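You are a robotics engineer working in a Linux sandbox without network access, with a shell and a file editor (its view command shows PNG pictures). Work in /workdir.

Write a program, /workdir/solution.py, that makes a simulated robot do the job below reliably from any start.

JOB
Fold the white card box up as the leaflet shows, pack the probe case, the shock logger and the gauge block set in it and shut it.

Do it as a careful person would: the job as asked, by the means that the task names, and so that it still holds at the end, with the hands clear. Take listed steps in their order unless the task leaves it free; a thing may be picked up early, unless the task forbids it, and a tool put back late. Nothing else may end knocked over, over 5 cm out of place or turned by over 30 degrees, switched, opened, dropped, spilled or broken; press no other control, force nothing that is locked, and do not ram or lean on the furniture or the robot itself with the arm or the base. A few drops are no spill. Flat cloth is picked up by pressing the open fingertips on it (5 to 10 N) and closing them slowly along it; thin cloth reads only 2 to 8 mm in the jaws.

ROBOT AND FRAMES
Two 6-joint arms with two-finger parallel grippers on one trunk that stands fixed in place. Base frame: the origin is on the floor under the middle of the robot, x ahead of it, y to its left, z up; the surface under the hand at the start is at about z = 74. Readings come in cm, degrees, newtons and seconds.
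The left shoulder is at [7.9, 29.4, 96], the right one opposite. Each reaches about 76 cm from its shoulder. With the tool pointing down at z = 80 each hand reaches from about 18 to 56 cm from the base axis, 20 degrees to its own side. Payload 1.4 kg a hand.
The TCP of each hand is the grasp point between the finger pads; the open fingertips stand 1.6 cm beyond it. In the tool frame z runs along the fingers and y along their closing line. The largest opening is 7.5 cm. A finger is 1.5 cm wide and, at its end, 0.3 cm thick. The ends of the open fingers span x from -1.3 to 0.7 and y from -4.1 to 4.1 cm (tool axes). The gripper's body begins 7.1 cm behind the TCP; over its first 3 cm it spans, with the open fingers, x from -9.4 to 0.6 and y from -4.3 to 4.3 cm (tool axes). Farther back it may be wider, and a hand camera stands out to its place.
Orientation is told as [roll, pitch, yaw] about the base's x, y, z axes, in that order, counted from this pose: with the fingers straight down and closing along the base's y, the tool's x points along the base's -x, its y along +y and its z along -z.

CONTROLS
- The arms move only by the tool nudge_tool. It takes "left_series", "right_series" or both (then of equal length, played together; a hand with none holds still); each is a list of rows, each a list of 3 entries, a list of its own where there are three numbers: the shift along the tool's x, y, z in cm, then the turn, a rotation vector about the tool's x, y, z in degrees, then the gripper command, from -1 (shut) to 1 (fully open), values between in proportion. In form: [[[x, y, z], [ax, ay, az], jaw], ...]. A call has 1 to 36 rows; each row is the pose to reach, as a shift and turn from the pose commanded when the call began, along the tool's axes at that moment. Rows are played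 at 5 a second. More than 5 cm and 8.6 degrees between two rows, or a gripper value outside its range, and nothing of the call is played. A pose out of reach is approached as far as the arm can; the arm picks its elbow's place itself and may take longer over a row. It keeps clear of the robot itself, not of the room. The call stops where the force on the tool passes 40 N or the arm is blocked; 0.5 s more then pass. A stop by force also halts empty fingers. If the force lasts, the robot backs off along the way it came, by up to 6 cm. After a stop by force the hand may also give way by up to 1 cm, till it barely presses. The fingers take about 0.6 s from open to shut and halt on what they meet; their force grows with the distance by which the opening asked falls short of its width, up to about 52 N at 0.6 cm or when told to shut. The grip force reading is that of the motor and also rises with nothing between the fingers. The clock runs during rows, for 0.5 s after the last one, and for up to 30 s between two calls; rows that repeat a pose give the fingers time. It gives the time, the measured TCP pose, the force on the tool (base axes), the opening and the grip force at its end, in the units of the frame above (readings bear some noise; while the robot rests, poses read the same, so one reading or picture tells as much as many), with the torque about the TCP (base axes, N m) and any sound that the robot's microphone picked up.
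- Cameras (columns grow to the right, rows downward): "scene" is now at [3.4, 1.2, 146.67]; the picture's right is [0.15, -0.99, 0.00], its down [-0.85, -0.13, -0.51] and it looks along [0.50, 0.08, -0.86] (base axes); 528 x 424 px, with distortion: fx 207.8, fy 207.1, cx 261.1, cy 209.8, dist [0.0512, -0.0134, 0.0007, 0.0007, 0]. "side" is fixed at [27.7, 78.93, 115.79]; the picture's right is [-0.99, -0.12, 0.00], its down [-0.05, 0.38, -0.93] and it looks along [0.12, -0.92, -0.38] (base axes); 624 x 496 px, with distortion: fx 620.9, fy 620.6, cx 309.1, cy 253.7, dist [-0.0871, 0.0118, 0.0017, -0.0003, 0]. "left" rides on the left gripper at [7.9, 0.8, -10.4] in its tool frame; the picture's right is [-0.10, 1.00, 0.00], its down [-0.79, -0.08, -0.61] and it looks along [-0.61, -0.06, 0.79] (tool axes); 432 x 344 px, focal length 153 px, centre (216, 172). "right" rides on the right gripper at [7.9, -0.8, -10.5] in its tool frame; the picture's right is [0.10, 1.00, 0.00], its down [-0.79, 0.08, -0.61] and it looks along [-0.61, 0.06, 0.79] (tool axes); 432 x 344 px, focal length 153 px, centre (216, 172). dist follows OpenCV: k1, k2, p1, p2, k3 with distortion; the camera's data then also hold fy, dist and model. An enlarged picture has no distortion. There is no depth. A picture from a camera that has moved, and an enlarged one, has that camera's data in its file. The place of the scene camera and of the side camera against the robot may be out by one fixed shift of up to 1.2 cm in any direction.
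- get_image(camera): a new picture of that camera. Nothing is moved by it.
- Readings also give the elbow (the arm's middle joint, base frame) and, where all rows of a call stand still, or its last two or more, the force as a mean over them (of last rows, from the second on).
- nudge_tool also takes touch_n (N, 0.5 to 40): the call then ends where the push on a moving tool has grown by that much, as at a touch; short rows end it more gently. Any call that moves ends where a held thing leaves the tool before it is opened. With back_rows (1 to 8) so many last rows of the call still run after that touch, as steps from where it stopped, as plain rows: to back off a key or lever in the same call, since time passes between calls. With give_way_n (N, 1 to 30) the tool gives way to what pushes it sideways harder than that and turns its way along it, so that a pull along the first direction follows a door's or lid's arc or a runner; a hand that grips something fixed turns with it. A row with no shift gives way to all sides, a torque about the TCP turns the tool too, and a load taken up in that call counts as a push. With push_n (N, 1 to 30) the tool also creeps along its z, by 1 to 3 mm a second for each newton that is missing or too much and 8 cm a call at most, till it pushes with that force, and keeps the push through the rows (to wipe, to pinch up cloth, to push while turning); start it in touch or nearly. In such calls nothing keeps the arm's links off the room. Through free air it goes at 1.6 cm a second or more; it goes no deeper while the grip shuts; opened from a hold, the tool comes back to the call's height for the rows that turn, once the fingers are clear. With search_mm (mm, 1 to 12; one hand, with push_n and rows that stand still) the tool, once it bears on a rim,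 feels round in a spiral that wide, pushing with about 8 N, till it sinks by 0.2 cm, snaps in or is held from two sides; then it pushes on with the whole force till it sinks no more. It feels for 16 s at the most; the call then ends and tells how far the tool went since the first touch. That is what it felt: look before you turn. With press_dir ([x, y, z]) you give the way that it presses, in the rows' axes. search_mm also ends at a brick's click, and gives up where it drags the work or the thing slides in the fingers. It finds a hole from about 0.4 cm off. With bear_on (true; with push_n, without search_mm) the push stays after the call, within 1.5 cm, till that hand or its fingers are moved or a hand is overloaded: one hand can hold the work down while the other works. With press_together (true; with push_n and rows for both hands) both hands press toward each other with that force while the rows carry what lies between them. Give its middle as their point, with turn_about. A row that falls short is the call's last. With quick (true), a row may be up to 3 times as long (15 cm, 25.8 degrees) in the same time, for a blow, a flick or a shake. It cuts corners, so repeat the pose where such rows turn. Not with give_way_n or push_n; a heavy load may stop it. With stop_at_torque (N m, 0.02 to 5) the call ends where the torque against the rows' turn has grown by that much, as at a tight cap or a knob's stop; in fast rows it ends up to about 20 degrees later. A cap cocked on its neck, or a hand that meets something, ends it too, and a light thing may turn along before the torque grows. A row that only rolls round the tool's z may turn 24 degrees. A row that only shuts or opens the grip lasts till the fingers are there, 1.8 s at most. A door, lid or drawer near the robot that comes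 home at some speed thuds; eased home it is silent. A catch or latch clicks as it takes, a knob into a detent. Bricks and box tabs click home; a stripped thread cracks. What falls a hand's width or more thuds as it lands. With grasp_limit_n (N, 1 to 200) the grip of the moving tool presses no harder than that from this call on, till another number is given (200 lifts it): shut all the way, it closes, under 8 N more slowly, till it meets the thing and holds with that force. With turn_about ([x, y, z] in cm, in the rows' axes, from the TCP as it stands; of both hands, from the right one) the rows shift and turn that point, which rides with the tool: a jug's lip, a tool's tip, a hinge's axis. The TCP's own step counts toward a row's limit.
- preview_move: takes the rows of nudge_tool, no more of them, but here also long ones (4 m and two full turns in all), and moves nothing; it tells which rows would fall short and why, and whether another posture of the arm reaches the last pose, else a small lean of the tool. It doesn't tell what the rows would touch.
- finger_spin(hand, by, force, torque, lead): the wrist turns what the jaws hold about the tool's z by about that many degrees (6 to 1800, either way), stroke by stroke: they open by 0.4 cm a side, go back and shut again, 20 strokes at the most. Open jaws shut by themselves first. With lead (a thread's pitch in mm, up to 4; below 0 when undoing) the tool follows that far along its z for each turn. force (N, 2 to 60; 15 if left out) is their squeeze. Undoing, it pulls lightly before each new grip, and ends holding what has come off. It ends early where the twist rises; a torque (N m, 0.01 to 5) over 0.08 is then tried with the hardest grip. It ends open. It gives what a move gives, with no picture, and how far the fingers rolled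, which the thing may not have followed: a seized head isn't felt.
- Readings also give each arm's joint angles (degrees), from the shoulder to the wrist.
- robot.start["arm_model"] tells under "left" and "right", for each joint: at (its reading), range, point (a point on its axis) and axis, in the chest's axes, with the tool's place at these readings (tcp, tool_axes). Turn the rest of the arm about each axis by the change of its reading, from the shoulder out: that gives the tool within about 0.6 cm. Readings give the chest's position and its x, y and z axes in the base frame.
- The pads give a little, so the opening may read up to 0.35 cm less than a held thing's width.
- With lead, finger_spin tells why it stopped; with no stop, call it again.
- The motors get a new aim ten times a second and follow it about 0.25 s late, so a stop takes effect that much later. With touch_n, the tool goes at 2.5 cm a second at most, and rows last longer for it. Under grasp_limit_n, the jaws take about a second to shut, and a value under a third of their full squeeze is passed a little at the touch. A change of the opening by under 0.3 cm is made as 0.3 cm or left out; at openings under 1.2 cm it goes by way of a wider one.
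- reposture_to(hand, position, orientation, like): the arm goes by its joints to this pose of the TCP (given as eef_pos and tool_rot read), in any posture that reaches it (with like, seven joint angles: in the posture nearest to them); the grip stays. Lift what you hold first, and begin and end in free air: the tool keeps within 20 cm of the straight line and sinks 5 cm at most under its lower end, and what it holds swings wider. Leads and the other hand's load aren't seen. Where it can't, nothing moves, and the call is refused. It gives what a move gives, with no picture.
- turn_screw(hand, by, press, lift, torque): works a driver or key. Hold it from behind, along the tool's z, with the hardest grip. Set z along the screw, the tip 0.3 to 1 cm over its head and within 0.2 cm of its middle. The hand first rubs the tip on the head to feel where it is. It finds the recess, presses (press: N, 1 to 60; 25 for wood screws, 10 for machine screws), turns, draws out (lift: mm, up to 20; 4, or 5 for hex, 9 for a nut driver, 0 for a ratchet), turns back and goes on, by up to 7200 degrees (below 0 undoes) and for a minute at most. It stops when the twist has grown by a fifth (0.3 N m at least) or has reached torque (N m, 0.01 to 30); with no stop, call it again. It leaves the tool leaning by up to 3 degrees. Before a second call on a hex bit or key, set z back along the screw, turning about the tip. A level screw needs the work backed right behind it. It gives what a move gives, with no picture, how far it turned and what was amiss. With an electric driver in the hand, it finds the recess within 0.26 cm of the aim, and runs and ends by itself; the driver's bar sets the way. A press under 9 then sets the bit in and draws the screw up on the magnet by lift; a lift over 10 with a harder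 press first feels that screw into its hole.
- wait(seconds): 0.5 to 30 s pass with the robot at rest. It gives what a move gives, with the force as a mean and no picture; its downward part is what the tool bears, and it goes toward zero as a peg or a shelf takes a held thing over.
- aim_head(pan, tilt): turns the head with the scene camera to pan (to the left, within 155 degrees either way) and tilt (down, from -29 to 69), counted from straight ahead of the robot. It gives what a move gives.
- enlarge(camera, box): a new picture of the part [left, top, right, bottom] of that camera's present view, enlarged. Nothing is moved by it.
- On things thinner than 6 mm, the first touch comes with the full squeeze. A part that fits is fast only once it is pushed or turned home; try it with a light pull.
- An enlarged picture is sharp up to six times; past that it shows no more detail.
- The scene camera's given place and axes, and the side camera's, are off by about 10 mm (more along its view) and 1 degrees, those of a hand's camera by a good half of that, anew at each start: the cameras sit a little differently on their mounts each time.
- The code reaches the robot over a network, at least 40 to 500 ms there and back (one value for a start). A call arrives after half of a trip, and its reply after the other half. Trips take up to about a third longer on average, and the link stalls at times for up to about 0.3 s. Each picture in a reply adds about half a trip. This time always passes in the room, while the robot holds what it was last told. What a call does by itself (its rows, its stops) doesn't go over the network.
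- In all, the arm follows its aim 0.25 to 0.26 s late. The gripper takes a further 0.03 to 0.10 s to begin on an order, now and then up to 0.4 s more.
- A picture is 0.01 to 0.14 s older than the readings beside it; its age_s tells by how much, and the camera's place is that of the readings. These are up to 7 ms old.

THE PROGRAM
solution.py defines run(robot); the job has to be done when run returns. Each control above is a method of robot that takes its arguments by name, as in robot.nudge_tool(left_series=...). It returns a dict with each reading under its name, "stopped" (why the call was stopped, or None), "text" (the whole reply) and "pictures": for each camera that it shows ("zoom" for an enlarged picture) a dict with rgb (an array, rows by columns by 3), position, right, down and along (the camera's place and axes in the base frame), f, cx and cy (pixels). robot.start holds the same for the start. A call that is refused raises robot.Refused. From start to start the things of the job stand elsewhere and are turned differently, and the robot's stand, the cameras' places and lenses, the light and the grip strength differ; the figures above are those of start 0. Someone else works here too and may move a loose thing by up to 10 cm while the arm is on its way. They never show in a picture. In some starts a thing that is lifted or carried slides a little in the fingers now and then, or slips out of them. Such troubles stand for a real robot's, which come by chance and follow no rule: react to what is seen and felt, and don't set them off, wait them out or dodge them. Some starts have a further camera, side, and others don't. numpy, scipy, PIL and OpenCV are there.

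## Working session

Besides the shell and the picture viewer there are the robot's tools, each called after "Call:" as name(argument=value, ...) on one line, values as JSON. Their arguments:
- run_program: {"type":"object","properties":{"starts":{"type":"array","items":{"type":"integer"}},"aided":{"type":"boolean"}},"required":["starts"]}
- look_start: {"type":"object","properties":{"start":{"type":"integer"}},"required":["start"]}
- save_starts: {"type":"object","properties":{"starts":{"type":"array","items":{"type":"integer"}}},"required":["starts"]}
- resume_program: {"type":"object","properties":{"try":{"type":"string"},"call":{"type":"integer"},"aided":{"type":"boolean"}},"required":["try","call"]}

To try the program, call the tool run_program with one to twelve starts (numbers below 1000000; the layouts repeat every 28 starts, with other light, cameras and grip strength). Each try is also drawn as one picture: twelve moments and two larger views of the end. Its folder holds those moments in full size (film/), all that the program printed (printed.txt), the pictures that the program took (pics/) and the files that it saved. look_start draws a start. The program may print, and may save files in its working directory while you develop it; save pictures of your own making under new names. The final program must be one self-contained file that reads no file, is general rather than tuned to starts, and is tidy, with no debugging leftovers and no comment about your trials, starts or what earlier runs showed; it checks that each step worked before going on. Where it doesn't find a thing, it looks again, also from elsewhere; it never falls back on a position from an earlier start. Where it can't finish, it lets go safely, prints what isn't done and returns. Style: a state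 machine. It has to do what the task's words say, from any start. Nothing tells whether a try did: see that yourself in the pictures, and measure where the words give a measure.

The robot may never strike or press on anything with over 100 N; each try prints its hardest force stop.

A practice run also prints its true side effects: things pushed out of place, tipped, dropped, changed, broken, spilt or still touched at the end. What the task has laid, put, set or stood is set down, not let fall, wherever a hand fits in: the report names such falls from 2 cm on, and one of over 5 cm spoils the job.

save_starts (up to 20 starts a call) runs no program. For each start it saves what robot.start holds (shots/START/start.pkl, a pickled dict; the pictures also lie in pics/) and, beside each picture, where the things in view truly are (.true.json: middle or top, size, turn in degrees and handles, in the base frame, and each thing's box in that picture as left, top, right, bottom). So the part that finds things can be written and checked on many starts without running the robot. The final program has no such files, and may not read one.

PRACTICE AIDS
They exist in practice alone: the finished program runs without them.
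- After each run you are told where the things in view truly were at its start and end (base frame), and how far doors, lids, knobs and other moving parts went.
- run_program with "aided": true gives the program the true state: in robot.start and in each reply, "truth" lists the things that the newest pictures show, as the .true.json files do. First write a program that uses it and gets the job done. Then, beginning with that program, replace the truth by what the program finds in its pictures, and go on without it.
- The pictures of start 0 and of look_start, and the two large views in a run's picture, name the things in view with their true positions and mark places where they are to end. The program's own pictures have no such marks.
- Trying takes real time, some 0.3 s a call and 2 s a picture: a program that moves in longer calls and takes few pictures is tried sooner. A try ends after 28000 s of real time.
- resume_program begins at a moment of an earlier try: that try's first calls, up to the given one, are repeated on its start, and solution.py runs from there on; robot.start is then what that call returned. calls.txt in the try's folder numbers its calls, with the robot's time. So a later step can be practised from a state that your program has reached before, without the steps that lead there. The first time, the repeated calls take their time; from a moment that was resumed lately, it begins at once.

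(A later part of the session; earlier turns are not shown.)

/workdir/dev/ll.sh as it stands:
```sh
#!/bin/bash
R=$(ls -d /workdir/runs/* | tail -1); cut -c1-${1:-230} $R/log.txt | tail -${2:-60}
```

```bash
cd /workdir; cat src/e_fold.py src/f_lid.py
```

```text
# ---------------------------------------------------------------- raising a flap that lies flat

class Straddle:
    """One fingertip pins the card inside a crease while the other works on the flap beyond it."""

    PRESS = 18.0

    def __init__(self, rig, hand, name, along, width, camera_side, pitch=0.0, room=5.2):
        self.rig, self.hand, self.name, self.width, self.room = rig, hand, name, width, room
        self.out = vec(*PANELS[name][2], 0)
        self.across = np.asarray(camera_side, float)
        self.origin = crease(name)[0] * (1, 1, 0) + along * np.abs(self.across)
        self.outer = np.sign(np.cross(-UP, self.across) @ self.out)
        self.pitch = pitch

    def pose(self, inset, height, roll, opening):
        tip = self.origin - inset * self.out + (height + 0.2 * sind(max(roll, 0)) + 0.55 * sind(abs(self.pitch))) * UP
        down = sind(roll) * self.out - cosd(roll) * UP
        return aim(tip, cosd(self.pitch) * down - sind(self.pitch) * self.across, self.across,
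                   vec(0, -self.outer * opening / 2, 1.6))

    def pinned(self, inset, roll, opening, jaw, share=0.0):
        """A stop that presses the inner tip down; `share` of the load goes to the outer one."""
        point = vec(0, self.outer * opening * (share - 0.5), 1.6)
        return self.pose(inset, CARD, roll, opening), jaw, -self.PRESS * UP, point

    def inset(self):
        tip = vec(0, -self.outer * self.rig.arms[self.hand].opening / 2, 1.6)
        return (self.origin - apply(self.rig.local(self.hand), tip)) @ self.out

    def angle(self):
        """How steeply the flap stands, from its crease to its edge."""
        poses = panel_poses(self.rig.estimate.angles())
        last = "inner" if self.name == "top" else self.name
        edge = apply(inverse(poses[PANELS[self.name][0]]) @ poses[last],
                     self.origin + self.width * self.out + CARD / 2 * UP) - self.origin
        return max(np.degrees(np.arctan2(edge[2] - CARD / 2, edge @ self.out)), 0.0)

    def hover(self, bounds=None):
        self.rig.move(self.hand, [(self.pose(min(6.0, self.room), 7.5, 0, OPEN), OPEN)], grasp_limit_n=200)
        if bounds and self.name == "top":
            self.rig.estimate.expect("inner", self.rig.angle("inner"), 12.0)
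        self.rig.look(self.hand, bounds and {self.name: bounds})

    def approach(self, inset, height, roll):
        self.rig.move(self.hand, [(self.pose(inset, height + lift, roll, OPEN), OPEN) for lift in (2.0, 0.0)], 2.0)
        self.rig.trim(self.hand)
        self.rig.look(self.hand)

    def stroke(self, least=0.0):
        """Straddle the flap, squeeze it and roll about the inner tip, once."""
        rig, hand, arm = self.rig, self.hand, self.rig.arms[self.hand]
        angle = self.angle()
        flat = angle < 4
        reach = self.width * cosd(angle)
        inset = min(4.4, self.room, OPEN - reach - (0.7 if flat else 1.1))
        start = -2.3 if angle < 20 else 0.0
        end, squeeze = (25.0, 18.0) if flat else (38.0, 11.0)
        self.approach(inset, 0.8 + self.width * sind(angle), start)
        down = self.pinned(inset, start, OPEN, OPEN, 0.25 * flat)
        rig.move(hand, [(self.pose(inset, CARD, start, OPEN), OPEN), down], 0.8)
        inset = self.inset()
        span = inset + reach
        first = least and least + 0.7
        stops = [(down[0], first, *down[2:]), self.pinned(inset, start, first or span, first, 0.25 * flat)]
        for roll in np.linspace(start, end, int((end - start) / 7.5) + 2)[1:]:
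            jaw = np.interp(roll, (start, end), (first, least))
            stops.append(self.pinned(inset, roll, jaw or span - 1.5 * (roll / 38) ** 2, jaw))
        whole = rig.move(hand, stops + stops[-1:], 3.0, grasp_limit_n=squeeze)
        DBG(self, 'held')
        if whole and not least and angle > 18 and arm.opening > 1:
            inset = self.inset()
            rig.move(hand, [self.pinned(inset, end, opening, 0) for opening in (3.5, 2.5) + (1.5,) * 5],
                     3.0, grasp_limit_n=30)
            DBG(self, 'pinched')
        inset, opening = self.inset(), arm.opening
        rig.move(hand, [(self.pose(inset, 0.6, end, opening), opening)] * 2
                 + [(self.pose(inset, 0.9, end, OPEN), OPEN)] * 3
                 + [(self.pose(inset + 1.5, 5.0, end * 0.7, OPEN), OPEN)], 3.0)
        rig.disturb(1.0, 3.0)

    def overbend(self, crush=21.0):
        """Push a flap that stands steeply over and press it hard, so that it springs back to upright."""
        rig, hand = self.rig, self.hand
        radius, first = self.width - 1.0, self.angle()

        def pushing(angle, force=0.0, slant=0.0, off=0.0):
            roll = np.interp(angle, (80, 125), (0, 8))
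            reach, height = (radius * vec(cosd(angle), sind(angle)) + (off + CARD / 2) * vec(sind(angle), -cosd(angle))
                             - OPEN * vec(cosd(roll), sind(roll)))
            return (self.pose(-reach, height + CARD / 2 - 0.2 * sind(roll), roll, OPEN), OPEN,
                    -force * (cosd(slant) * UP + sind(slant) * self.out), vec(0, self.outer * OPEN / 2, 1.6))

        start = pushing(first, off=1.2)[0]
        rig.move(hand, [(raised(start, 4), OPEN), (raised(start, 2), OPEN)], 2.0, grasp_limit_n=200)
        rig.trim(hand)
        rig.look(hand)
        rig.move(hand, [(start, OPEN)] + [pushing(angle, 3 * (angle - first) / (135 - first), 180 - angle)
                                          for angle in np.linspace(first, 135, 6)], 0.7)
        DBG(self, '135')
        for stop in (pushing(137, 8, 35), pushing(140, 13, 30), pushing(143, 17, 27), pushing(148, crush, 25)):
            rig.move(hand, [stop] * 2, 0.6)
            DBG(self, 'crushed')
        rig.move(hand, [pushing(135), pushing(120), pushing(100), pushing(80), (raised(pushing(70)[0], 4), OPEN)], 1.0)
        rig.disturb(0.5, 1.5)

    def curl(self, final, dwell):
        """Fold a flap that stands steeply far over toward the pinning finger, and let it set there."""
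        rig, hand = self.rig, self.hand
        first = self.angle()
        inset = min(4.2, OPEN - self.width * max(cosd(first), 0) - 1.2)
        self.approach(inset, 0.8 + self.width, 0)
        rig.move(hand, [(self.pose(inset, CARD, 0, OPEN), OPEN), self.pinned(inset, 0, OPEN, OPEN),
                        self.pinned(inset, 20, OPEN, OPEN)], 0.8, grasp_limit_n=200)
        inset, stops = self.inset(), []
        for angle in np.linspace(first, final, 10):
            roll = np.interp(angle, (55, 90, 125), (20, 35, 45))
            opening = min(OPEN, inset * cosd(roll) + self.width * cosd(angle - roll) + CARD / 2)
            stops.append(self.pinned(inset, roll, opening, opening))
        rig.move(hand, stops + stops[-1:], 1.0)
        DBG(self, 'curled')
        rig.robot.wait(seconds=dwell)
        rig.move(hand, stops[::-2] + [self.pinned(inset, 15, OPEN, OPEN), (self.pose(inset, 0.9, 5, OPEN), OPEN),
                                      (self.pose(inset, 6.0, 0, OPEN), OPEN)], 2.0)
        rig.disturb(0.5, 1.5)

    def fold(self, goal, least=0.0):
        self.hover()
        for _ in range(9):
            if self.angle() >= goal:
                return
            self.stroke(least)
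            self.hover((0, 111))
        raise Trouble("the %s does not rise" % self.name)


# ---------------------------------------------------------------- two hands

def leaning(tip, azimuth, lean, camera, point=TIP):
    """Tool pose whose body leans toward `azimuth`, with its camera toward the azimuth `camera`."""
    turn = rot(vec(-sind(azimuth), cosd(azimuth), 0), lean)
    return aim(tip, turn @ -UP, turn @ vec(cosd(camera), sind(camera), 0), point)


def raised(pose, height):
    return rigid(None, height * UP) @ pose


def bearing(rig, hand, point):
    """Azimuth (box frame) and distance from a point of the box to an arm's base."""
    way = apply(inverse(rig.box()), rig.arms[hand].chain.points[0]) - point
    return np.degrees(np.arctan2(way[1], way[0])), np.hypot(way[0], way[1])


def drag(rig, hand, goal):
    """Slide the blank to a pose on the table with both fingertips pressed on its floor."""
    for _ in range(4):
        shift, turn = gap(rig.box(), goal)
        if shift < 1.2 and turn < 3:
            return
        camera = bearing(rig, hand, np.zeros(3))[0]
        spot = leaning(vec(0, 0, CARD), camera, 0, camera)
        rig.move(hand, [(raised(spot, 7), OPEN), (raised(spot, 2), OPEN)], grasp_limit_n=200)
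        rig.trim(hand)
        rig.look(hand)
        step = inverse(rig.box()) @ goal
        pull = 4 * unit(step[:3, 3] + 1e-6) * min(1.0, shift / 2)
        stops = [(blend(np.eye(4), step, share) @ spot, OPEN, pull - 12 * UP) for share in (0.25, 0.5, 0.75, 1)]
        rig.move(hand, [(spot, OPEN), (spot, OPEN, -12 * UP)] + stops
                 + [(step @ spot, OPEN, -4 * UP), (raised(step @ spot, 1), OPEN), (raised(step @ spot, 7), OPEN)], 1.2)
        rig.estimate.mean[Estimate.BOX] = goal[0, 3], goal[1, 3], np.degrees(np.arctan2(goal[1, 0], goal[0, 0]))
        rig.disturb(1.5, 5)
        rig.look(hand)


def hold(rig, hand, pose, force=12.0, opening=6.0):
    """Press both fingertips on the card."""
    rig.move(hand, [(raised(pose, 7), opening), (raised(pose, 1.5), opening)], grasp_limit_n=200)
    rig.trim(hand)
    rig.look(hand)
    rig.move(hand, [(pose, opening), (pose, opening, -force * UP)], 0.8)


def heading(azimuth):
    return vec(cosd(azimuth), sind(azimuth), 0)


def table(rows, key):
    """The rest of a table's row for this value of its first column."""
    rows = np.array(rows, float)
    return [np.interp(key, rows[:, 0], column) for column in rows.T[1:]]


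def blade_contact(turn, direction, dip):
    """The point of the shut fingers, from their tip, that leads in a direction, up to a height above it."""
    t = np.linspace(0, 4, 17)
    edges = [np.c_[x, s * y, -t] for x, y in ((0.6 + 0 * t, 0.27 + 0.155 * t), (-0.55 - 0.93 * t, 0.3 + 0 * t))
             for s in (1, -1)]
    points = np.vstack(edges) @ turn.T
    points = points[points[:, 2] <= dip]
    lead = points @ direction
    weights = np.exp((lead - lead.max()) / 0.15)
    middle = weights @ points / weights.sum()
    return middle + direction * (lead.max() - middle @ direction)


# For each ear: its angle, the camera's azimuth and the tool's lean (slopes in x and y).
EAR_ATTITUDES = {
    "front ear+": ((0, -12, 0.55, 0.25), (35, -35, 0.6, 0.0), (85, 5, 0.95, 0.05), (115, 20, 0.8, 0.0),
                   (155, 25, 0.45, -0.15)),
    "front ear-": ((0, 18, 0.85, 0.0), (40, 45, 0.8, 0.35), (90, 0, 0.95, 0.1), (115, -20, 0.85, 0.2),
                   (155, -25, 0.55, 0.35)),
    "back ear+": ((0, 15, -0.05, 0.25), (45, 45, -0.2, 0.2), (90, 88, -0.3, 0.0), (120, 80, -0.3, -0.12),
                  (155, 70, -0.25, -0.15)),
    "back ear-": ((0, 170, -0.3, -0.2), (45, 135, -0.4, 0.05), (90, 90, -0.3, 0.2), (120, 60, -0.2, 0.25),
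                  (155, 30, -0.1, 0.28)),
}


def fold_ear(rig, hand, name, final=150.0, dwell=10):
    """Sweep an ear of a standing side inward with the tip of the shut fingers, and let it set well past square."""
    end, side = np.sign(PANELS[name][1][0]), 1 if name.endswith("+") else -1

    def pose(angle, clearance=0.0):
        ear = panel_poses({**rig.estimate.angles(), name: angle})[name]
        camera, *lean = table(EAR_ATTITUDES[name], angle)
        attitude = aim(np.zeros(3), -vec(*lean, 1), heading(camera))
        spot = apply(ear, vec(end * (EAR_X + 4.5), side * (FLOOR_Y + 1.15), -clearance))
        return rigid(None, spot - blade_contact(attitude[:3, :3], ear[:3, 2], 1.2) * (1, 1, 0)) @ attitude

    first = rig.angle(name)
    rig.move(hand, [(raised(pose(first, 1.2), 6), 0), (raised(pose(first, 1.2), 4), 0)], grasp_limit_n=200)
    rig.trim(hand)
    rig.look(hand)
    sweep = [(pose(angle), 0) for angle in np.arange(final, first, -12)[::-1]]
    rig.move(hand, [(pose(first, 1.2), 0)] + sweep[:4], 1.2)
    DBG(None, name)
    rig.move(hand, sweep[4:] + [(pose(final, -0.4), 0)], 1.2)
    rig.robot.wait(seconds=dwell)
    DBG(None, name)
    rig.move(hand, [(pose(angle), 0) for angle in (125, 105, 90, 78)] + [(raised(pose(75), 7), 0)], 1.5)
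    rig.disturb(0.3, 1)
    rig.look(hand, {name: (-15, 111)})


def across_front(spot, lean, pitch, point, along=2.5):
    """Tool pose that closes across the front wall, with `point` at a spot (x, z) of its section."""
    turn = rot((0, 1, 0), lean) @ rot((-1, 0, 0), pitch)
    return aim(vec(spot[0], along, spot[1]), turn @ -UP, turn @ vec(0, 1, 0), point)


def hook_spot(rig, front, top, inner, radius, off=0.0):
    """Place (x, z) on the inner wall's outer face, and the way that a push there goes."""
    pose = panel_poses({**rig.estimate.angles(), "front": front, "top": top, "inner": inner})["inner"]
    return apply(pose, vec(INNER_X + radius, 0, -off))[[0, 2]], pose[:3, 2]


def lift_front(rig, hand):
    """Push the front wall up by its raised inner wall, and bend that level."""
    def stop(spot, push=np.zeros(3)):
        return across_front(spot, 45, 20, TIP), 0, push

    rig.move(hand, [stop((20.5, 8)), stop((20, 3.5))], grasp_limit_n=200)
    rig.trim(hand)
    rig.look(hand)
    rig.move(hand, [stop((19, 1.3)), stop((16.8, 1.3), vec(-1, 0, 0.7)), stop((15.4, 2.6), vec(-1.5, 0, 1))], 0.8)
    DBG(None, 'under')
    for front, top, inner, force in ((25, 8, 45, 2), (45, 10, 48, 2), (65, 12, 50, 2), (85, 14, 52, 2.5), (94, 20, 58, 3.5), (94, 28, 64, 4)):
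        spot, way = hook_spot(rig, front, top, inner, 3.2, 0.25)
        rig.move(hand, [stop(spot, force * way)], 0.8)
        DBG(None, 'F%d h%d' % (front, top + inner))
    rig.move(hand, [stop((6.5, 8)), stop((10, 8.5)), stop((14, 9))], 1.5)
    rig.disturb(0.5, 1)
    rig.look(hand, {"front": (30, 80)})


def roll_front(rig, hand, plan, radius=3.0):
    """Roll the inner wall over the ears with one fingertip, backed by the other."""
    def rolling(front, top, inner, lean, off, press, backing):
        spot, way = hook_spot(rig, front, top, inner, radius)
        outward = vec(sind(front), -cosd(front))
        depth = (vec(FLOOR_X, CARD / 2) - spot) @ outward + CARD / 2 + off
        opening = max(depth / (vec(cosd(lean), -sind(lean)) @ outward), 0.8)
        tip = vec(0, -opening / 2, 1.6)
        return across_front(spot, lean, 20, tip), opening, press * way - vec(backing, 0, 0), tip

    start = across_front(hook_spot(rig, *(rig.angle(name) for name in ("front", "top", "inner")), radius - 0.4)[0], 45, 20, vec(0, -2, 1.6))
    rig.move(hand, [(rigid(None, (3, 0, 2)) @ start, 4.0), (rigid(None, (2, 0, 0)) @ start, 4.0)], grasp_limit_n=200)
    rig.trim(hand)
    rig.look(hand)
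    rig.move(hand, [(start, 4.0)], 0.8)
    for a in plan:
        stop = rolling(*a)
        rig.move(hand, [stop] * 2, 0.6)
        DBG(None, 'F%d h%d' % (a[0], a[1] + a[2]))
    SAVE('rolled', stop)
    rig.move(hand, [(stop[0], 0, -8 * UP)] * 3)
    DBG(None, 'shut')
    SAVE('shut', stop)
    rig.move(hand, [(stop[0], OPEN)] * 4 + [(raised(stop[0], 7), OPEN)], 1.5)
    DBG(None, 'free')


def grip_front(rig, hand, along):
    """Take the finished front wall between the fingers."""
    above, low = (across_front((7.8, height), 0, 25, TIP, along) for height in (7.0, 2.0))
    rig.move(hand, [(raised(above, 3), 4.5), (above, 4.5)], grasp_limit_n=200)
    rig.trim(hand)
    rig.look(hand)
    rig.move(hand, [(low, 4.5)] * 2 + [(low, 0)] * 3 + [(low, 0, -6 * UP)], 1.5)
    rig.disturb(0.4, 2)


def let_go(rig, hand, opening=4.5, height=8):
    pose = rig.local(hand)
    rig.move(hand, [(pose, opening)] * 3 + [(raised(pose, height), opening)], 2.0, grasp_limit_n=200)


# ---------------------------------------------------------------- the lid

def on_lid(rig, back, lid, radius, off=0.0):
    """A spot on the middle line of the lid's outer face, and the way that a push there goes."""
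    pose = panel_poses({**rig.estimate.angles(), "back": back, "lid": lid})["lid"]
    return apply(pose, vec(LID_X - radius, 0, -off)), pose[:3, 2]


def lift_lid(rig, hand):
    """Take the standing flap and lift the lid by it, far enough to get a finger under it afterwards."""
    def holding(back, lid, clear=0.0):
        flap = panel_poses({**rig.estimate.angles(), "back": back, "lid": lid})["flap"]
        return aim(apply(flap, vec(FLAP_X - 1.8 - clear, 3.0, CARD / 2)), flap[:3, 0], vec(0, 1, 0))

    rig.move(hand, [(holding(0, 0, 7), 4), (holding(0, 0, 4), 4)], grasp_limit_n=200)
    rig.trim(hand)
    rig.look(hand)
    rig.move(hand, [(holding(0, 0), 4)] * 2 + [(holding(0, 0), 0)] * 3, 1.5, grasp_limit_n=20)
    rig.move(hand, [(holding(back, lid), 0, UP) for back, lid in ((8, 5), (18, 6), (28, 6), (38, 6))], 1.5)
    DBG(None, 'lifted')
    rig.move(hand, [(holding(28, 4), 0), (holding(18, 0), 0)], 1.5)
    rig.move(hand, [(holding(18, 0), 4)] * 3 + [(holding(18, 0, 6), 4)], 2.0, grasp_limit_n=200)
    rig.disturb(0.3, 1)
    rig.look(hand, {"back": (0, 45)})


def behind(spot, lean):
    return leaning(spot, 180, lean, 90)


def raise_back(rig, hand):
    """Push the lid up from behind until the back wall stands against its ears."""
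    first = rig.angle("back")
    start = on_lid(rig, first, 0, 13)[0] * (1, 0, 0) + 1.5 * UP
    rig.move(hand, [(behind(start + vec(-4, 0, 14), 20), 0), (behind(start + vec(-7, 0, 6), 55), 0)])
    rig.trim(hand)
    rig.look(hand)
    rig.move(hand, [(behind(start + vec(-5, 0, 1), 55), 0), (behind(start, 55), 0)], 1.5)
    DBG(None, 'under')
    for back in np.linspace(first + 10, 92, 6):
        spot, way = on_lid(rig, back, 6, 13, 0.3)
        rig.move(hand, [(behind(spot, 55), 0, way)], 1.5)
        DBG(None, 'B%d' % back)
    rig.move(hand, [(behind(on_lid(rig, 92, 18, 13, 0.3)[0], 55), 0, way)], 1.5)
    rig.robot.wait(seconds=8)
    DBG(None, 'B up')
    rig.move(hand, [(behind(on_lid(rig, back, 0, 13, 0.3)[0], 55), 0) for back in (80, 65, 50, 38)], 2.0)


def shut_lid(rig, hand, holder):
    rig.move(holder, [(across_front(spot, 45, 20, TIP, 0), 0) for spot in ((12, 9), (11, 3.5))])
    rig.trim(holder)
    rig.look(holder)
    rig.move(holder, [(across_front((8.6, 3.0), 45, 20, TIP, 0), 0)], 1.0)
    for back, lid, lean, force in ((55, 0, 55, 1), (70, 4, 55, 1), (90, 10, 52, 1), (90, 30, 48, 1), (90, 45, 42, 1), (90, 55, 38, 1), (90, 65, 35, 1.5), (90, 72, 32, 2),
                                   (90, 78, 30, 2), (90, 84, 28, 3), (90, 90, 25, 4), (90, 90, 25, 8)):
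        spot, way = on_lid(rig, back, lid, 12, 0.3)
        rig.move(hand, [(behind(spot, lean), 0, force * way)], 1.0)
        DBG(None, 'L%d' % lid)
    SAVE('down')
    rig.robot.wait(seconds=10)
    rig.move(hand, [(behind(spot + lift * UP, lean), 0) for lift in (0, 2, 10)], 1.0)
    DBG(None, 'free')


# ---------------------------------------------------------------- the goods

def pack(rig, hand, centre, azimuth, width, place):
    """Carry one thing from the tray to a place (x, y) on the box's floor."""
    take = inverse(rig.box()) @ leaning(vec(centre[0], centre[1], TABLE + 0.9), azimuth, 20, azimuth)
    put = leaning(vec(place[0], place[1], CARD + 0.55), 0, 20, 0)
    rig.move(hand, [(raised(take, 11), width + 2.4), (raised(take, 4), width + 2.4)], grasp_limit_n=200)
    rig.trim(hand)
    rig.move(hand, [(take, width + 2.4)] * 2 + [(take, 0)] * 3, 1.5, grasp_limit_n=30)
    DBG(None, 'taken')
    rig.move(hand, [(raised(take, 9), 0), (raised(put, 9), 0), (raised(put, 6), 0)], 2.5, carrying=True)
    rig.trim(hand)
    rig.look(hand)
    DBG(None, 'over')
    rig.move(hand, [(put, 0), (put, 0, -2 * UP)], 1.0, carrying=True)
    rig.move(hand, [(put, width + 0.7)] * 3 + [(raised(put, 9), width + 0.7)], 1.5, grasp_limit_n=200)
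    DBG(None, 'put')
```

```bash
cd /workdir; cat src/c_vision.py; cat dev/off.py dev/vtest.py dev/l2.sh dev/last.sh
```

```text
# ---------------------------------------------------------------- pictures

class View:
    """One pinhole picture. `card` is high on white card and near zero on wood and cut edges."""

    def __init__(self, picture):
        self.rgb = np.asarray(picture["rgb"]).astype(np.float32)
        self.f, self.centre = picture["f"], vec(picture["cx"], picture["cy"]) - 0.5
        u, _, v = np.linalg.svd(np.array([picture["right"], picture["down"], picture["along"]]).T)
        self.reported = rigid(u @ v, picture["position"])
        smooth = cv2.GaussianBlur(self.rgb, (0, 0), 0.5)
        self.light = smooth.mean(axis=2)
        self.card = smooth[..., 2] - 0.4 * smooth[..., 0]
        self.usable = np.zeros(self.light.shape, np.uint8)
        self.usable[3:-3, 3:-3] = 1
        self.panels = list(PANELS)

    def project(self, camera, points):
        """Pixels and depths of points given in the frame that `camera` is given in."""
        local = (np.asarray(points, float) - camera[:3, 3]) @ camera[:3, :3]
        depth = np.maximum(local[..., 2], 1e-3)
        return self.centre + self.f * local[..., :2] / depth[..., None], local[..., 2]

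    def rays(self, camera, pixels):
        flat = (np.asarray(pixels, float) - self.centre) / self.f
        return np.concatenate([flat, np.ones(flat.shape[:-1] + (1,))], axis=-1) @ camera[:3, :3].T

    def hide(self, camera, hull):
        """Mark the picture of a convex body as unusable."""
        pixels, depth = self.project(camera, hull)
        if np.all(depth > 0.5):
            outline = cv2.convexHull(np.clip(pixels, -4000, 4000).round().astype(np.int32))
            cv2.fillConvexPoly(self.usable, outline, 0)
            cv2.polylines(self.usable, [outline], True, 0, 5)

    @staticmethod
    def sample(image, pixels):
        pixels = pixels.astype(np.float32)
        return cv2.remap(image, pixels[..., 0], pixels[..., 1], cv2.INTER_LINEAR, borderValue=0)


def hand_hulls(opening):
    """Convex bodies (tool frame) that cover the fingers and the gripper's body."""
    hulls = [np.array([(x, y, z) for x, z in ((-0.5, -5.6), (-9.6, -4.2), (-9.6, -9), (-1.5, -9))
                       for y in (-6.5, 6.5)])]
    for s in (1, -1):
        sections = ((0.7, 1.7, 0.35), (-0.6, 1.7, 0.35), (0.7, -5.6, 2.5), (-9.4, -4.2, 1.0), (-6, -5.6, 2.5))
        hulls.append(np.array([(x, s * (opening / 2 + t), z) for x, z, thick in sections for t in (0, thick)]))
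    return hulls


class Edges:
    """The card's outlines as one picture should show them, matched across each edge."""

    STEP = 2 / 3
    HALF = 6
    SAMPLES = edge_samples(0.55)

    def __init__(self, view, camera, angles, reach, only):
        chosen = np.isin(self.SAMPLES[0], only)
        names, points, ways = (a[chosen] for a in self.SAMPLES)
        poses = panel_poses(angles)
        for name in set(names):
            own, pose = names == name, poses[name]
            points[own, 2] = CARD * (apply(inverse(pose), camera[:3, 3])[2] > CARD / 2)
            points[own], ways[own] = apply(pose, points[own]), ways[own] @ pose[:3, :3].T
        pixels, depth = view.project(camera, points)
        along = view.project(camera, points + 0.1 * ways)[0] - pixels
        length = np.linalg.norm(along, axis=1)
        normals = np.c_[along[:, 1], -along[:, 0]] / np.maximum(length, 1e-9)[:, None]
        across = self.STEP * np.arange(-self.HALF, self.HALF + 1)
        strips = pixels[:, None] + across[:, None] * normals[:, None]
        keep = np.flatnonzero((depth > 2) & (length > 0.12) & view.sample(view.usable, strips).all(axis=1))
        met, white = cast(poses, camera[:3, 3], view.rays(camera, strips[keep]).reshape(-1, 3))
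        met, white = met.reshape(-1, len(across)), white.reshape(-1, len(across))
        middle = slice(self.HALF - 1, self.HALF + 2)
        seen = (met[:, self.HALF] > depth[keep] - 0.5) & (white[:, middle].std(axis=1) > 0)
        seen &= np.isfinite(white).all(axis=1)
        keep, pattern = keep[seen], white[seen].astype(np.float32)
        self.names, self.points, self.pixels = names[keep], points[keep], pixels[keep]
        self.normals, self.depth = normals[keep], depth[keep]
        self.weights = np.minimum(1.0, length[keep] * 4)
        self.reach = int(reach / self.STEP)
        self.scores = np.zeros((len(keep), 2 * self.reach + 1), np.float32)
        if len(keep):
            self.polarity = pattern[:, :3].mean(axis=1) - pattern[:, -3:].mean(axis=1)
            self.match(view, cv2.GaussianBlur(pattern, (7, 1), 1.2, borderType=cv2.BORDER_REPLICATE))

    def match(self, view, pattern):
        """Score from 0 to 1 of each edge point for each shift along its normal."""
        across = self.STEP * np.arange(-self.HALF - self.reach, self.HALF + self.reach + 1)
        strips = self.pixels[:, None] + across[:, None] * self.normals[:, None]

        def windows(image):
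            return np.lib.stride_tricks.sliding_window_view(view.sample(image, strips), pattern.shape[1], axis=1)

        card = windows(view.card)
        pattern = pattern - pattern.mean(axis=1, keepdims=True)
        size = np.linalg.norm(pattern, axis=1, keepdims=True)
        response = np.einsum("nsk,nk->ns", card, pattern / size)
        likeness = response / (card.std(axis=2) * np.sqrt(pattern.shape[1]) + 2.0)
        contrast = response / size / (windows(view.light).max(axis=2) + 10.0)
        self.response = response
        self.scores = (np.clip(likeness, 0, 1) ** 2 * np.clip((contrast - 0.04) / 0.1, 0, 1)
                       * windows(view.usable).all(axis=2))

    def best(self, spread):
        """The likeliest shift (pixels) of each point within about `spread`, and its score."""
        shifts = self.STEP * np.arange(-self.reach, self.reach + 1)
        rows = np.arange(len(self.scores))
        k = np.clip((self.scores * np.exp(-0.5 * (shifts / spread) ** 2)).argmax(axis=1), 2, len(shifts) - 3)
        k += np.argmax([self.response[rows, k + d] for d in (-1, 0, 1)], axis=0) - 1
        a, b, c = (self.response[rows, k + d] for d in (-1, 0, 1))
        fine = np.clip(0.5 * (c - a) / np.maximum(2 * b - a - c, 1e-6), -1, 1)
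        return shifts[k] + self.STEP * fine, self.scores[rows, k]

    def agreement(self):
        """Score of each point where the model has it."""
        return self.scores[:, self.reach - 1:self.reach + 2].max(axis=1)


class Estimate:
    """Kalman estimate of the box's place, its crease angles and the errors of arms and head camera."""

    BOX = np.arange(3)
    ANGLE = {name: 3 + i for i, name in enumerate(HINGES)}
    ERROR = {"left": np.arange(17, 23), "right": np.arange(23, 29), "scene": np.arange(29, 35)}
    BLOOM = 35
    JOINT_ERROR = vec(0.7, 1.0, 1.0, 2.5, 2.5, 2.5)

    def __init__(self, table):
        self.table = table
        self.mean = np.zeros(36)
        self.cov = np.diag(np.r_[[20.0] * 3, [0.3] * 14, self.JOINT_ERROR, self.JOINT_ERROR,
                                 [1.0] * 3, [1.0] * 3, 0.3] ** 2)
        self.slack = np.zeros(3)
        self.random = np.random.default_rng(0)

    def box(self, mean=None):
        x, y, yaw = (self.mean if mean is None else mean)[self.BOX]
        return planar(x, y, self.table, yaw)

    def angles(self, mean=None):
        return {name: (self.mean if mean is None else mean)[i] for name, i in self.ANGLE.items()}

    def loosen(self, indices, spread):
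        self.cov[indices, indices] += np.square(spread)

    def expect(self, name, angle, spread):
        i = self.ANGLE[name]
        self.mean[i], self.cov[i, :], self.cov[:, i] = angle, 0, 0
        self.cov[i, i] = spread ** 2

    def edges(self, view, mean, reach, only=None):
        camera = view.locate(mean[self.ERROR[view.source]])[0]
        return Edges(view, inverse(self.box(mean)) @ camera, self.angles(mean), reach, only or view.panels)

    def jacobian(self, view, mean, edges):
        """Pixels that each edge point moves along its normal for a unit of each unknown."""
        camera, twists = view.locate(mean[self.ERROR[view.source]])
        box, degree = self.box(mean), np.pi / 180
        points = apply(box, edges.points)
        flat = (edges.pixels - view.centre) / view.f
        pull = np.c_[edges.normals, -np.sum(edges.normals * flat, axis=1)] @ camera[:3, :3].T
        pull *= (view.f / edges.depth)[:, None]
        wrench = np.c_[pull, np.cross(points, pull)]
        jac = np.zeros((len(points), len(mean)))
        jac[:, :2] = pull[:, :2]
        jac[:, 2] = wrench @ twist(box[:3, 3], UP) * degree
        poses = panel_poses(self.angles(mean))
        for name, i in self.ANGLE.items():
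            point, axis = crease(name)
            pose = box @ poses[name]
            rides = np.isin(edges.names, riders(name))
            jac[rides, i] = wrench[rides] @ twist(apply(pose, point), pose[:3, :3] @ axis) * degree
        jac[:, self.ERROR[view.source]] = -wrench @ twists.T
        jac[:, self.BLOOM] = edges.polarity
        return jac

    def search(self, view, mean, cov, reach=24):
        """Coarse fit: draw states from the prior and keep narrowing on those that score best."""
        edges = self.edges(view, mean, reach)
        if len(edges.names) < 20:
            return mean
        values, vectors = np.linalg.eigh(cov)
        root = vectors * np.sqrt(np.maximum(values, 0))
        jac = self.jacobian(view, mean, edges) @ root / edges.STEP
        _, strength, ways = np.linalg.svd(jac, full_matrices=False)
        ways = ways[strength > 0.7 * np.sqrt(len(jac))]
        if not len(ways):
            return mean
        jac, rows = (jac @ ways.T).astype(np.float32), np.arange(len(jac))
        centre, shape = np.zeros(len(ways)), np.eye(len(ways))
        for blur in (5.0, 4.0, 3.0, 2.0, 1.5):
            scores = cv2.GaussianBlur(edges.scores, (31, 1), blur, borderType=cv2.BORDER_CONSTANT)
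            scores[:, [0, -1]] = 0
            draws = centre + self.random.standard_normal((800, len(ways))) @ shape.T
            index = np.clip(draws.astype(np.float32) @ jac.T + edges.reach + 0.5, 0, 2 * edges.reach)
            total = scores[rows, index.astype(int)] @ edges.weights - 0.25 * np.sum(draws ** 2, axis=1)
            elite = draws[np.argsort(-total)[:30]]
            centre = elite.mean(axis=0)
            shape = np.linalg.cholesky(0.9 * np.cov(elite.T).reshape(shape.shape) + 0.1 * shape @ shape.T)
        return mean + root @ ways.T @ centre

    def refine(self, view, mean, prior, cov, spreads=(6.0, 3.0, 1.5, 1.0)):
        """Robust least squares from `mean` on. Gives the state, its covariance and the last edges."""
        information = np.linalg.inv(cov)
        for spread in spreads:
            edges = self.edges(view, mean, 2 * spread + 2)
            if len(edges.names) < 20:
                return prior, cov, edges
            jac = self.jacobian(view, mean, edges)
            shifts, scores = edges.best(spread * 1.5)
            step = np.zeros(len(mean))
            for _ in range(5):
                weights = 0.5 * edges.weights * scores / (1 + ((shifts - jac @ step) / (0.6 * spread)) ** 2) ** 2
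                normal = information + jac.T @ (weights[:, None] * jac)
                step = np.linalg.solve(normal, jac.T @ (weights * shifts) + information @ (prior - mean))
            mean = mean + step
        return mean, np.linalg.inv(normal), edges

    def scan(self, view, mean, name, low, high):
        """The angle of one crease, between two bounds, at which its panels match the picture best."""
        trial, best = mean.copy(), (-np.inf, mean[self.ANGLE[name]])
        for angle in np.arange(low, high + 0.1, 3.0):
            trial[self.ANGLE[name]] = angle
            edges = self.edges(view, trial, 2, riders(name))
            best = max(best, (np.sum(edges.weights * (edges.agreement() - 0.3)), angle))
        return best[1]

    def widened(self, factor):
        cov = self.cov.copy()
        cov[self.BOX, self.BOX] += (factor * self.slack) ** 2
        return cov

    def place(self, view):
        """Fit the view's panels; where the box may have slid, try other places until one fits."""
        around = [(np.cos(a), np.sin(a)) for a in np.arange(8) * np.pi / 4]
        offsets = [(0, 0)] + [(r * x, r * y) for r in (2.5, 5.0) for x, y in around if self.slack[0] > 0.4]
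        best = (-np.inf, 0.0, self.mean)
        for offset in offsets:
            mean = self.mean.copy()
            mean[:2] += self.slack[:2] * offset
            mean, _, edges = self.refine(view, self.search(view, mean, self.widened(1)), self.mean, self.widened(3))
            share, amount = merit(edges)
            if share * amount > best[0]:
                best = (share * amount, share, mean)
            if best[1] > 0.8 and best[0] > 50:
                break
        return best[2]

    def update(self, view, unknown):
        """Take in a picture, if the blank can be fitted to it. Gives the merit of the fit."""
        view.panels = [name for name in PANELS if not set(lineage(name)) & set(unknown)]
        mean = self.place(view)
        for name, bounds in unknown.items():
            mean[self.ANGLE[name]] = self.scan(view, mean, name, *bounds)
            self.expect(name, mean[self.ANGLE[name]], 6.0)
        view.panels = list(PANELS)
        mean, cov, edges = self.refine(view, mean, self.mean, self.widened(3), (1.5, 1.0))
        share, amount = merit(edges)
        if share > 0.5:
            self.mean, self.cov, self.slack = mean, cov, np.zeros(3)
        return share, amount


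def twist(point, axis):
    """Motion of a unit turn (one radian) about an axis through a point."""
    return np.r_[np.cross(point, axis), axis]


def merit(edges):
    """Share of the expected edges that the picture bears out, and their amount."""
    found = np.sum(edges.weights * (edges.agreement() > 0.35))
    return found / (np.sum(edges.weights) + 5.0), found


def finger_apex(opening, s):
    """The corner of a fingertip (tool frame) that stands out in the hand's own camera."""
    return vec(0.5, s * (opening / 2 + 0.12), 1.6)


def find_apex(view, mount, opening, s):
    """Pixel of the end of one dark finger against a lighter ground, or None."""
    apex = finger_apex(opening, s)
    (guess, behind), depth = view.project(mount, [apex, apex + vec(-0.5, s * 0.12, -1.0)])
    forward = unit(guess - behind)
    scale = view.f / depth[0]
    a, b = np.meshgrid(np.arange(-1.3, 1.3, 0.02), np.arange(-1.6, 1.4, 0.02))
    pixels = guess + scale * (b[..., None] * forward + a[..., None] * vec(forward[1], -forward[0]))
    patch = view.sample(view.light, pixels)
    dark, ground = np.percentile(patch[:25], 10), np.percentile(patch[-50:], 30)
    if ground < 1.6 * dark + 10:
        return None
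    _, labels = cv2.connectedComponents((patch < (dark + ground) / 2 + 3).astype(np.uint8))
    sizes = np.bincount(labels[:10].ravel(), minlength=2)
    rows, columns = np.nonzero(labels == 1 + sizes[1:].argmax())
    if len(rows) < 300 or rows.max() > len(patch) - 5:
        return None
    end = rows >= rows.max() - 6
    return pixels[rows.max(), int(round(columns[end].mean()))]


def mount_shift(sightings):
    """Shift of a hand camera in the tool frame that brings the fingertips to where they are seen."""
    rows, sides = [], []
    for view, mount, apex, pixel in sightings:
        ray = unit(view.rays(mount, pixel))
        rows.append(np.eye(3) - np.outer(ray, ray))
        sides.append(rows[-1] @ (apex - mount[:3, 3]))
    rows, sides = np.vstack(rows + [0.05 * np.eye(3)]), np.concatenate(sides + [np.zeros(3)])
    shift = np.linalg.lstsq(rows, sides, rcond=None)[0]
    return shift, np.abs(rows @ shift - sides)[:-3].max()

import glob,pickle,zlib,base64,json,time
for f in sorted(glob.glob('/workdir/src/[a-x]_*.py')): exec(open(f).read())
np.set_printoptions(precision=1,suppress=True,linewidth=200)
class Dummy:
    start=pickle.load(open('/workdir/shots/0/start.pkl','rb'))
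def rig_at(x,y,yaw):
    g=Rig(Dummy()); g.estimate.mean[:3]=x,y,yaw; return g
def margin(g,h,pose):
    c=g.arms[h].chain; q,m=c.solve(g.box()@pose,g.arms[h].q)
    if m>0.2:
        return 'X%.1f'%m
    d=np.abs(q[:,None]-c.limits).min(axis=1); return '%d/J%d'%(d.min(),d.argmin()+1)
import sys,json,pickle,glob,time
for f in ('a_geom','b_blank','c_vision'): exec(open('/workdir/src/%s.py'%f).read())
np.set_printoptions(precision=2,suppress=True,linewidth=200)
def loadpic(f):
    d=json.load(open(f+'.json')); d['rgb']=cv2.imread(f+'.png')[...,::-1]; return d
def free_view(pic):
    v=View(pic); v.source='scene'
    def locate(e):
        c=rigid(Rotation.from_rotvec(e[3:],degrees=True).as_matrix()@v.reported[:3,:3],v.reported[:3,3]+e[:3])
        return c,np.array([np.r_[a,0,0,0] for a in np.eye(3)]+[twist(c[:3,3],a)*np.pi/180 for a in np.eye(3)])
    v.locate=locate; return v
def overlay(v,edges,k=2):
    im=cv2.resize(np.clip(v.rgb[...,::-1]*(0.6+0.4*v.usable[...,None]),0,255).astype(np.uint8),None,fx=k,fy=k,interpolation=cv2.INTER_CUBIC)
    if len(edges.names):
      for p,a in zip(edges.pixels,edges.agreement()):
        cv2.circle(im,tuple(np.round(((p+0.5)*k-0.5)*8).astype(int)),10,(0,200,0) if a>0.35 else (0,0,255),-1,cv2.LINE_AA,3)
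    return im
#!/bin/bash
/workdir/dev/ll.sh ${1:-190} 400 | awk '!/look/ || p!~/look/ {print} {p=$0}' | tail -${2:-60}
#!/bin/bash
# usage: last.sh cols width pattern [every]
R=$(ls -d /workdir/runs/* | tail -1); cd $R/pics
F=$(ls *${3:-zoom}*.png | grep -v '^000' | awk -v e=${4:-1} 'NR%e==0 || e==1' | tail -${5:-24})
python3 /workdir/dev/mont.py /tmp/a.png $1 $2 $F
```

```bash
cd /workdir; cat dev/ll.sh; ls runs/072_start0 runs/072_start0/pics; cat runs/072_start0/log.txt | tail -12; ls start0 start0/pics
```

```text
#!/bin/bash
R=$(ls -d /workdir/runs/* | tail -1); cut -c1-${1:-230} $R/log.txt | tail -${2:-60}
runs/072_start0:
calls.txt
ck_lidlift.b64
film
film.png
log.txt
moves.txt
pics
printed.txt
solution.py

runs/072_start0/pics:
559_right.json
559_right.png
561_left.json
561_left.png
564_right.json
564_right.png
567_side.json
567_side.png
568_zoom.json
568_zoom.png
571_right.json
571_right.png
979 #497 look l m0.50/88 box 39.7 -10.5 y95 t0 (+0.3 +0.6 +1)| F=89 T=85 I=94 fl=98 s+=89 fe+=90 be+=85 w+=68 s-=89 fe-=90? be-=89? w-=78
985 #500 look r m0.67/112 box 39.6 -9.8 y96 t0 (+0.4 +0.4 +0)| F=90 T=85 I=96 fl=98 s+=89 fe+=90 be+=85 w+=68 s-=89 fe-=90? be-=89? w-=78
993 #504 lifted r tips [-21.6   2.6  14.8] [-21.7   2.6  15. ] w0.2 g23 F[-3  5 -1]  F=90 T=85 I=95 L=13(0) fl=97 s+=89 fe+=90 be+=85 w+=68 s-=89 fe-=90? be-=89? w-=78
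999 #507 look r m0.71/85 box 39.6 -9.8 y96 t0 (+0.0 +0.4 +1)| F=90 T=85 I=95 B=0?(6) fl=97 s+=89 fe+=90 be+=85 w+=68 s-=89 fe-=90? be-=89? w-=78
== checkpoint lidlift call 507
start0:
pics

start0/pics:
000_left.json
000_left.png
000_right.json
000_right.png
000_scene.json
000_scene.png
000_side.json
000_side.png
```

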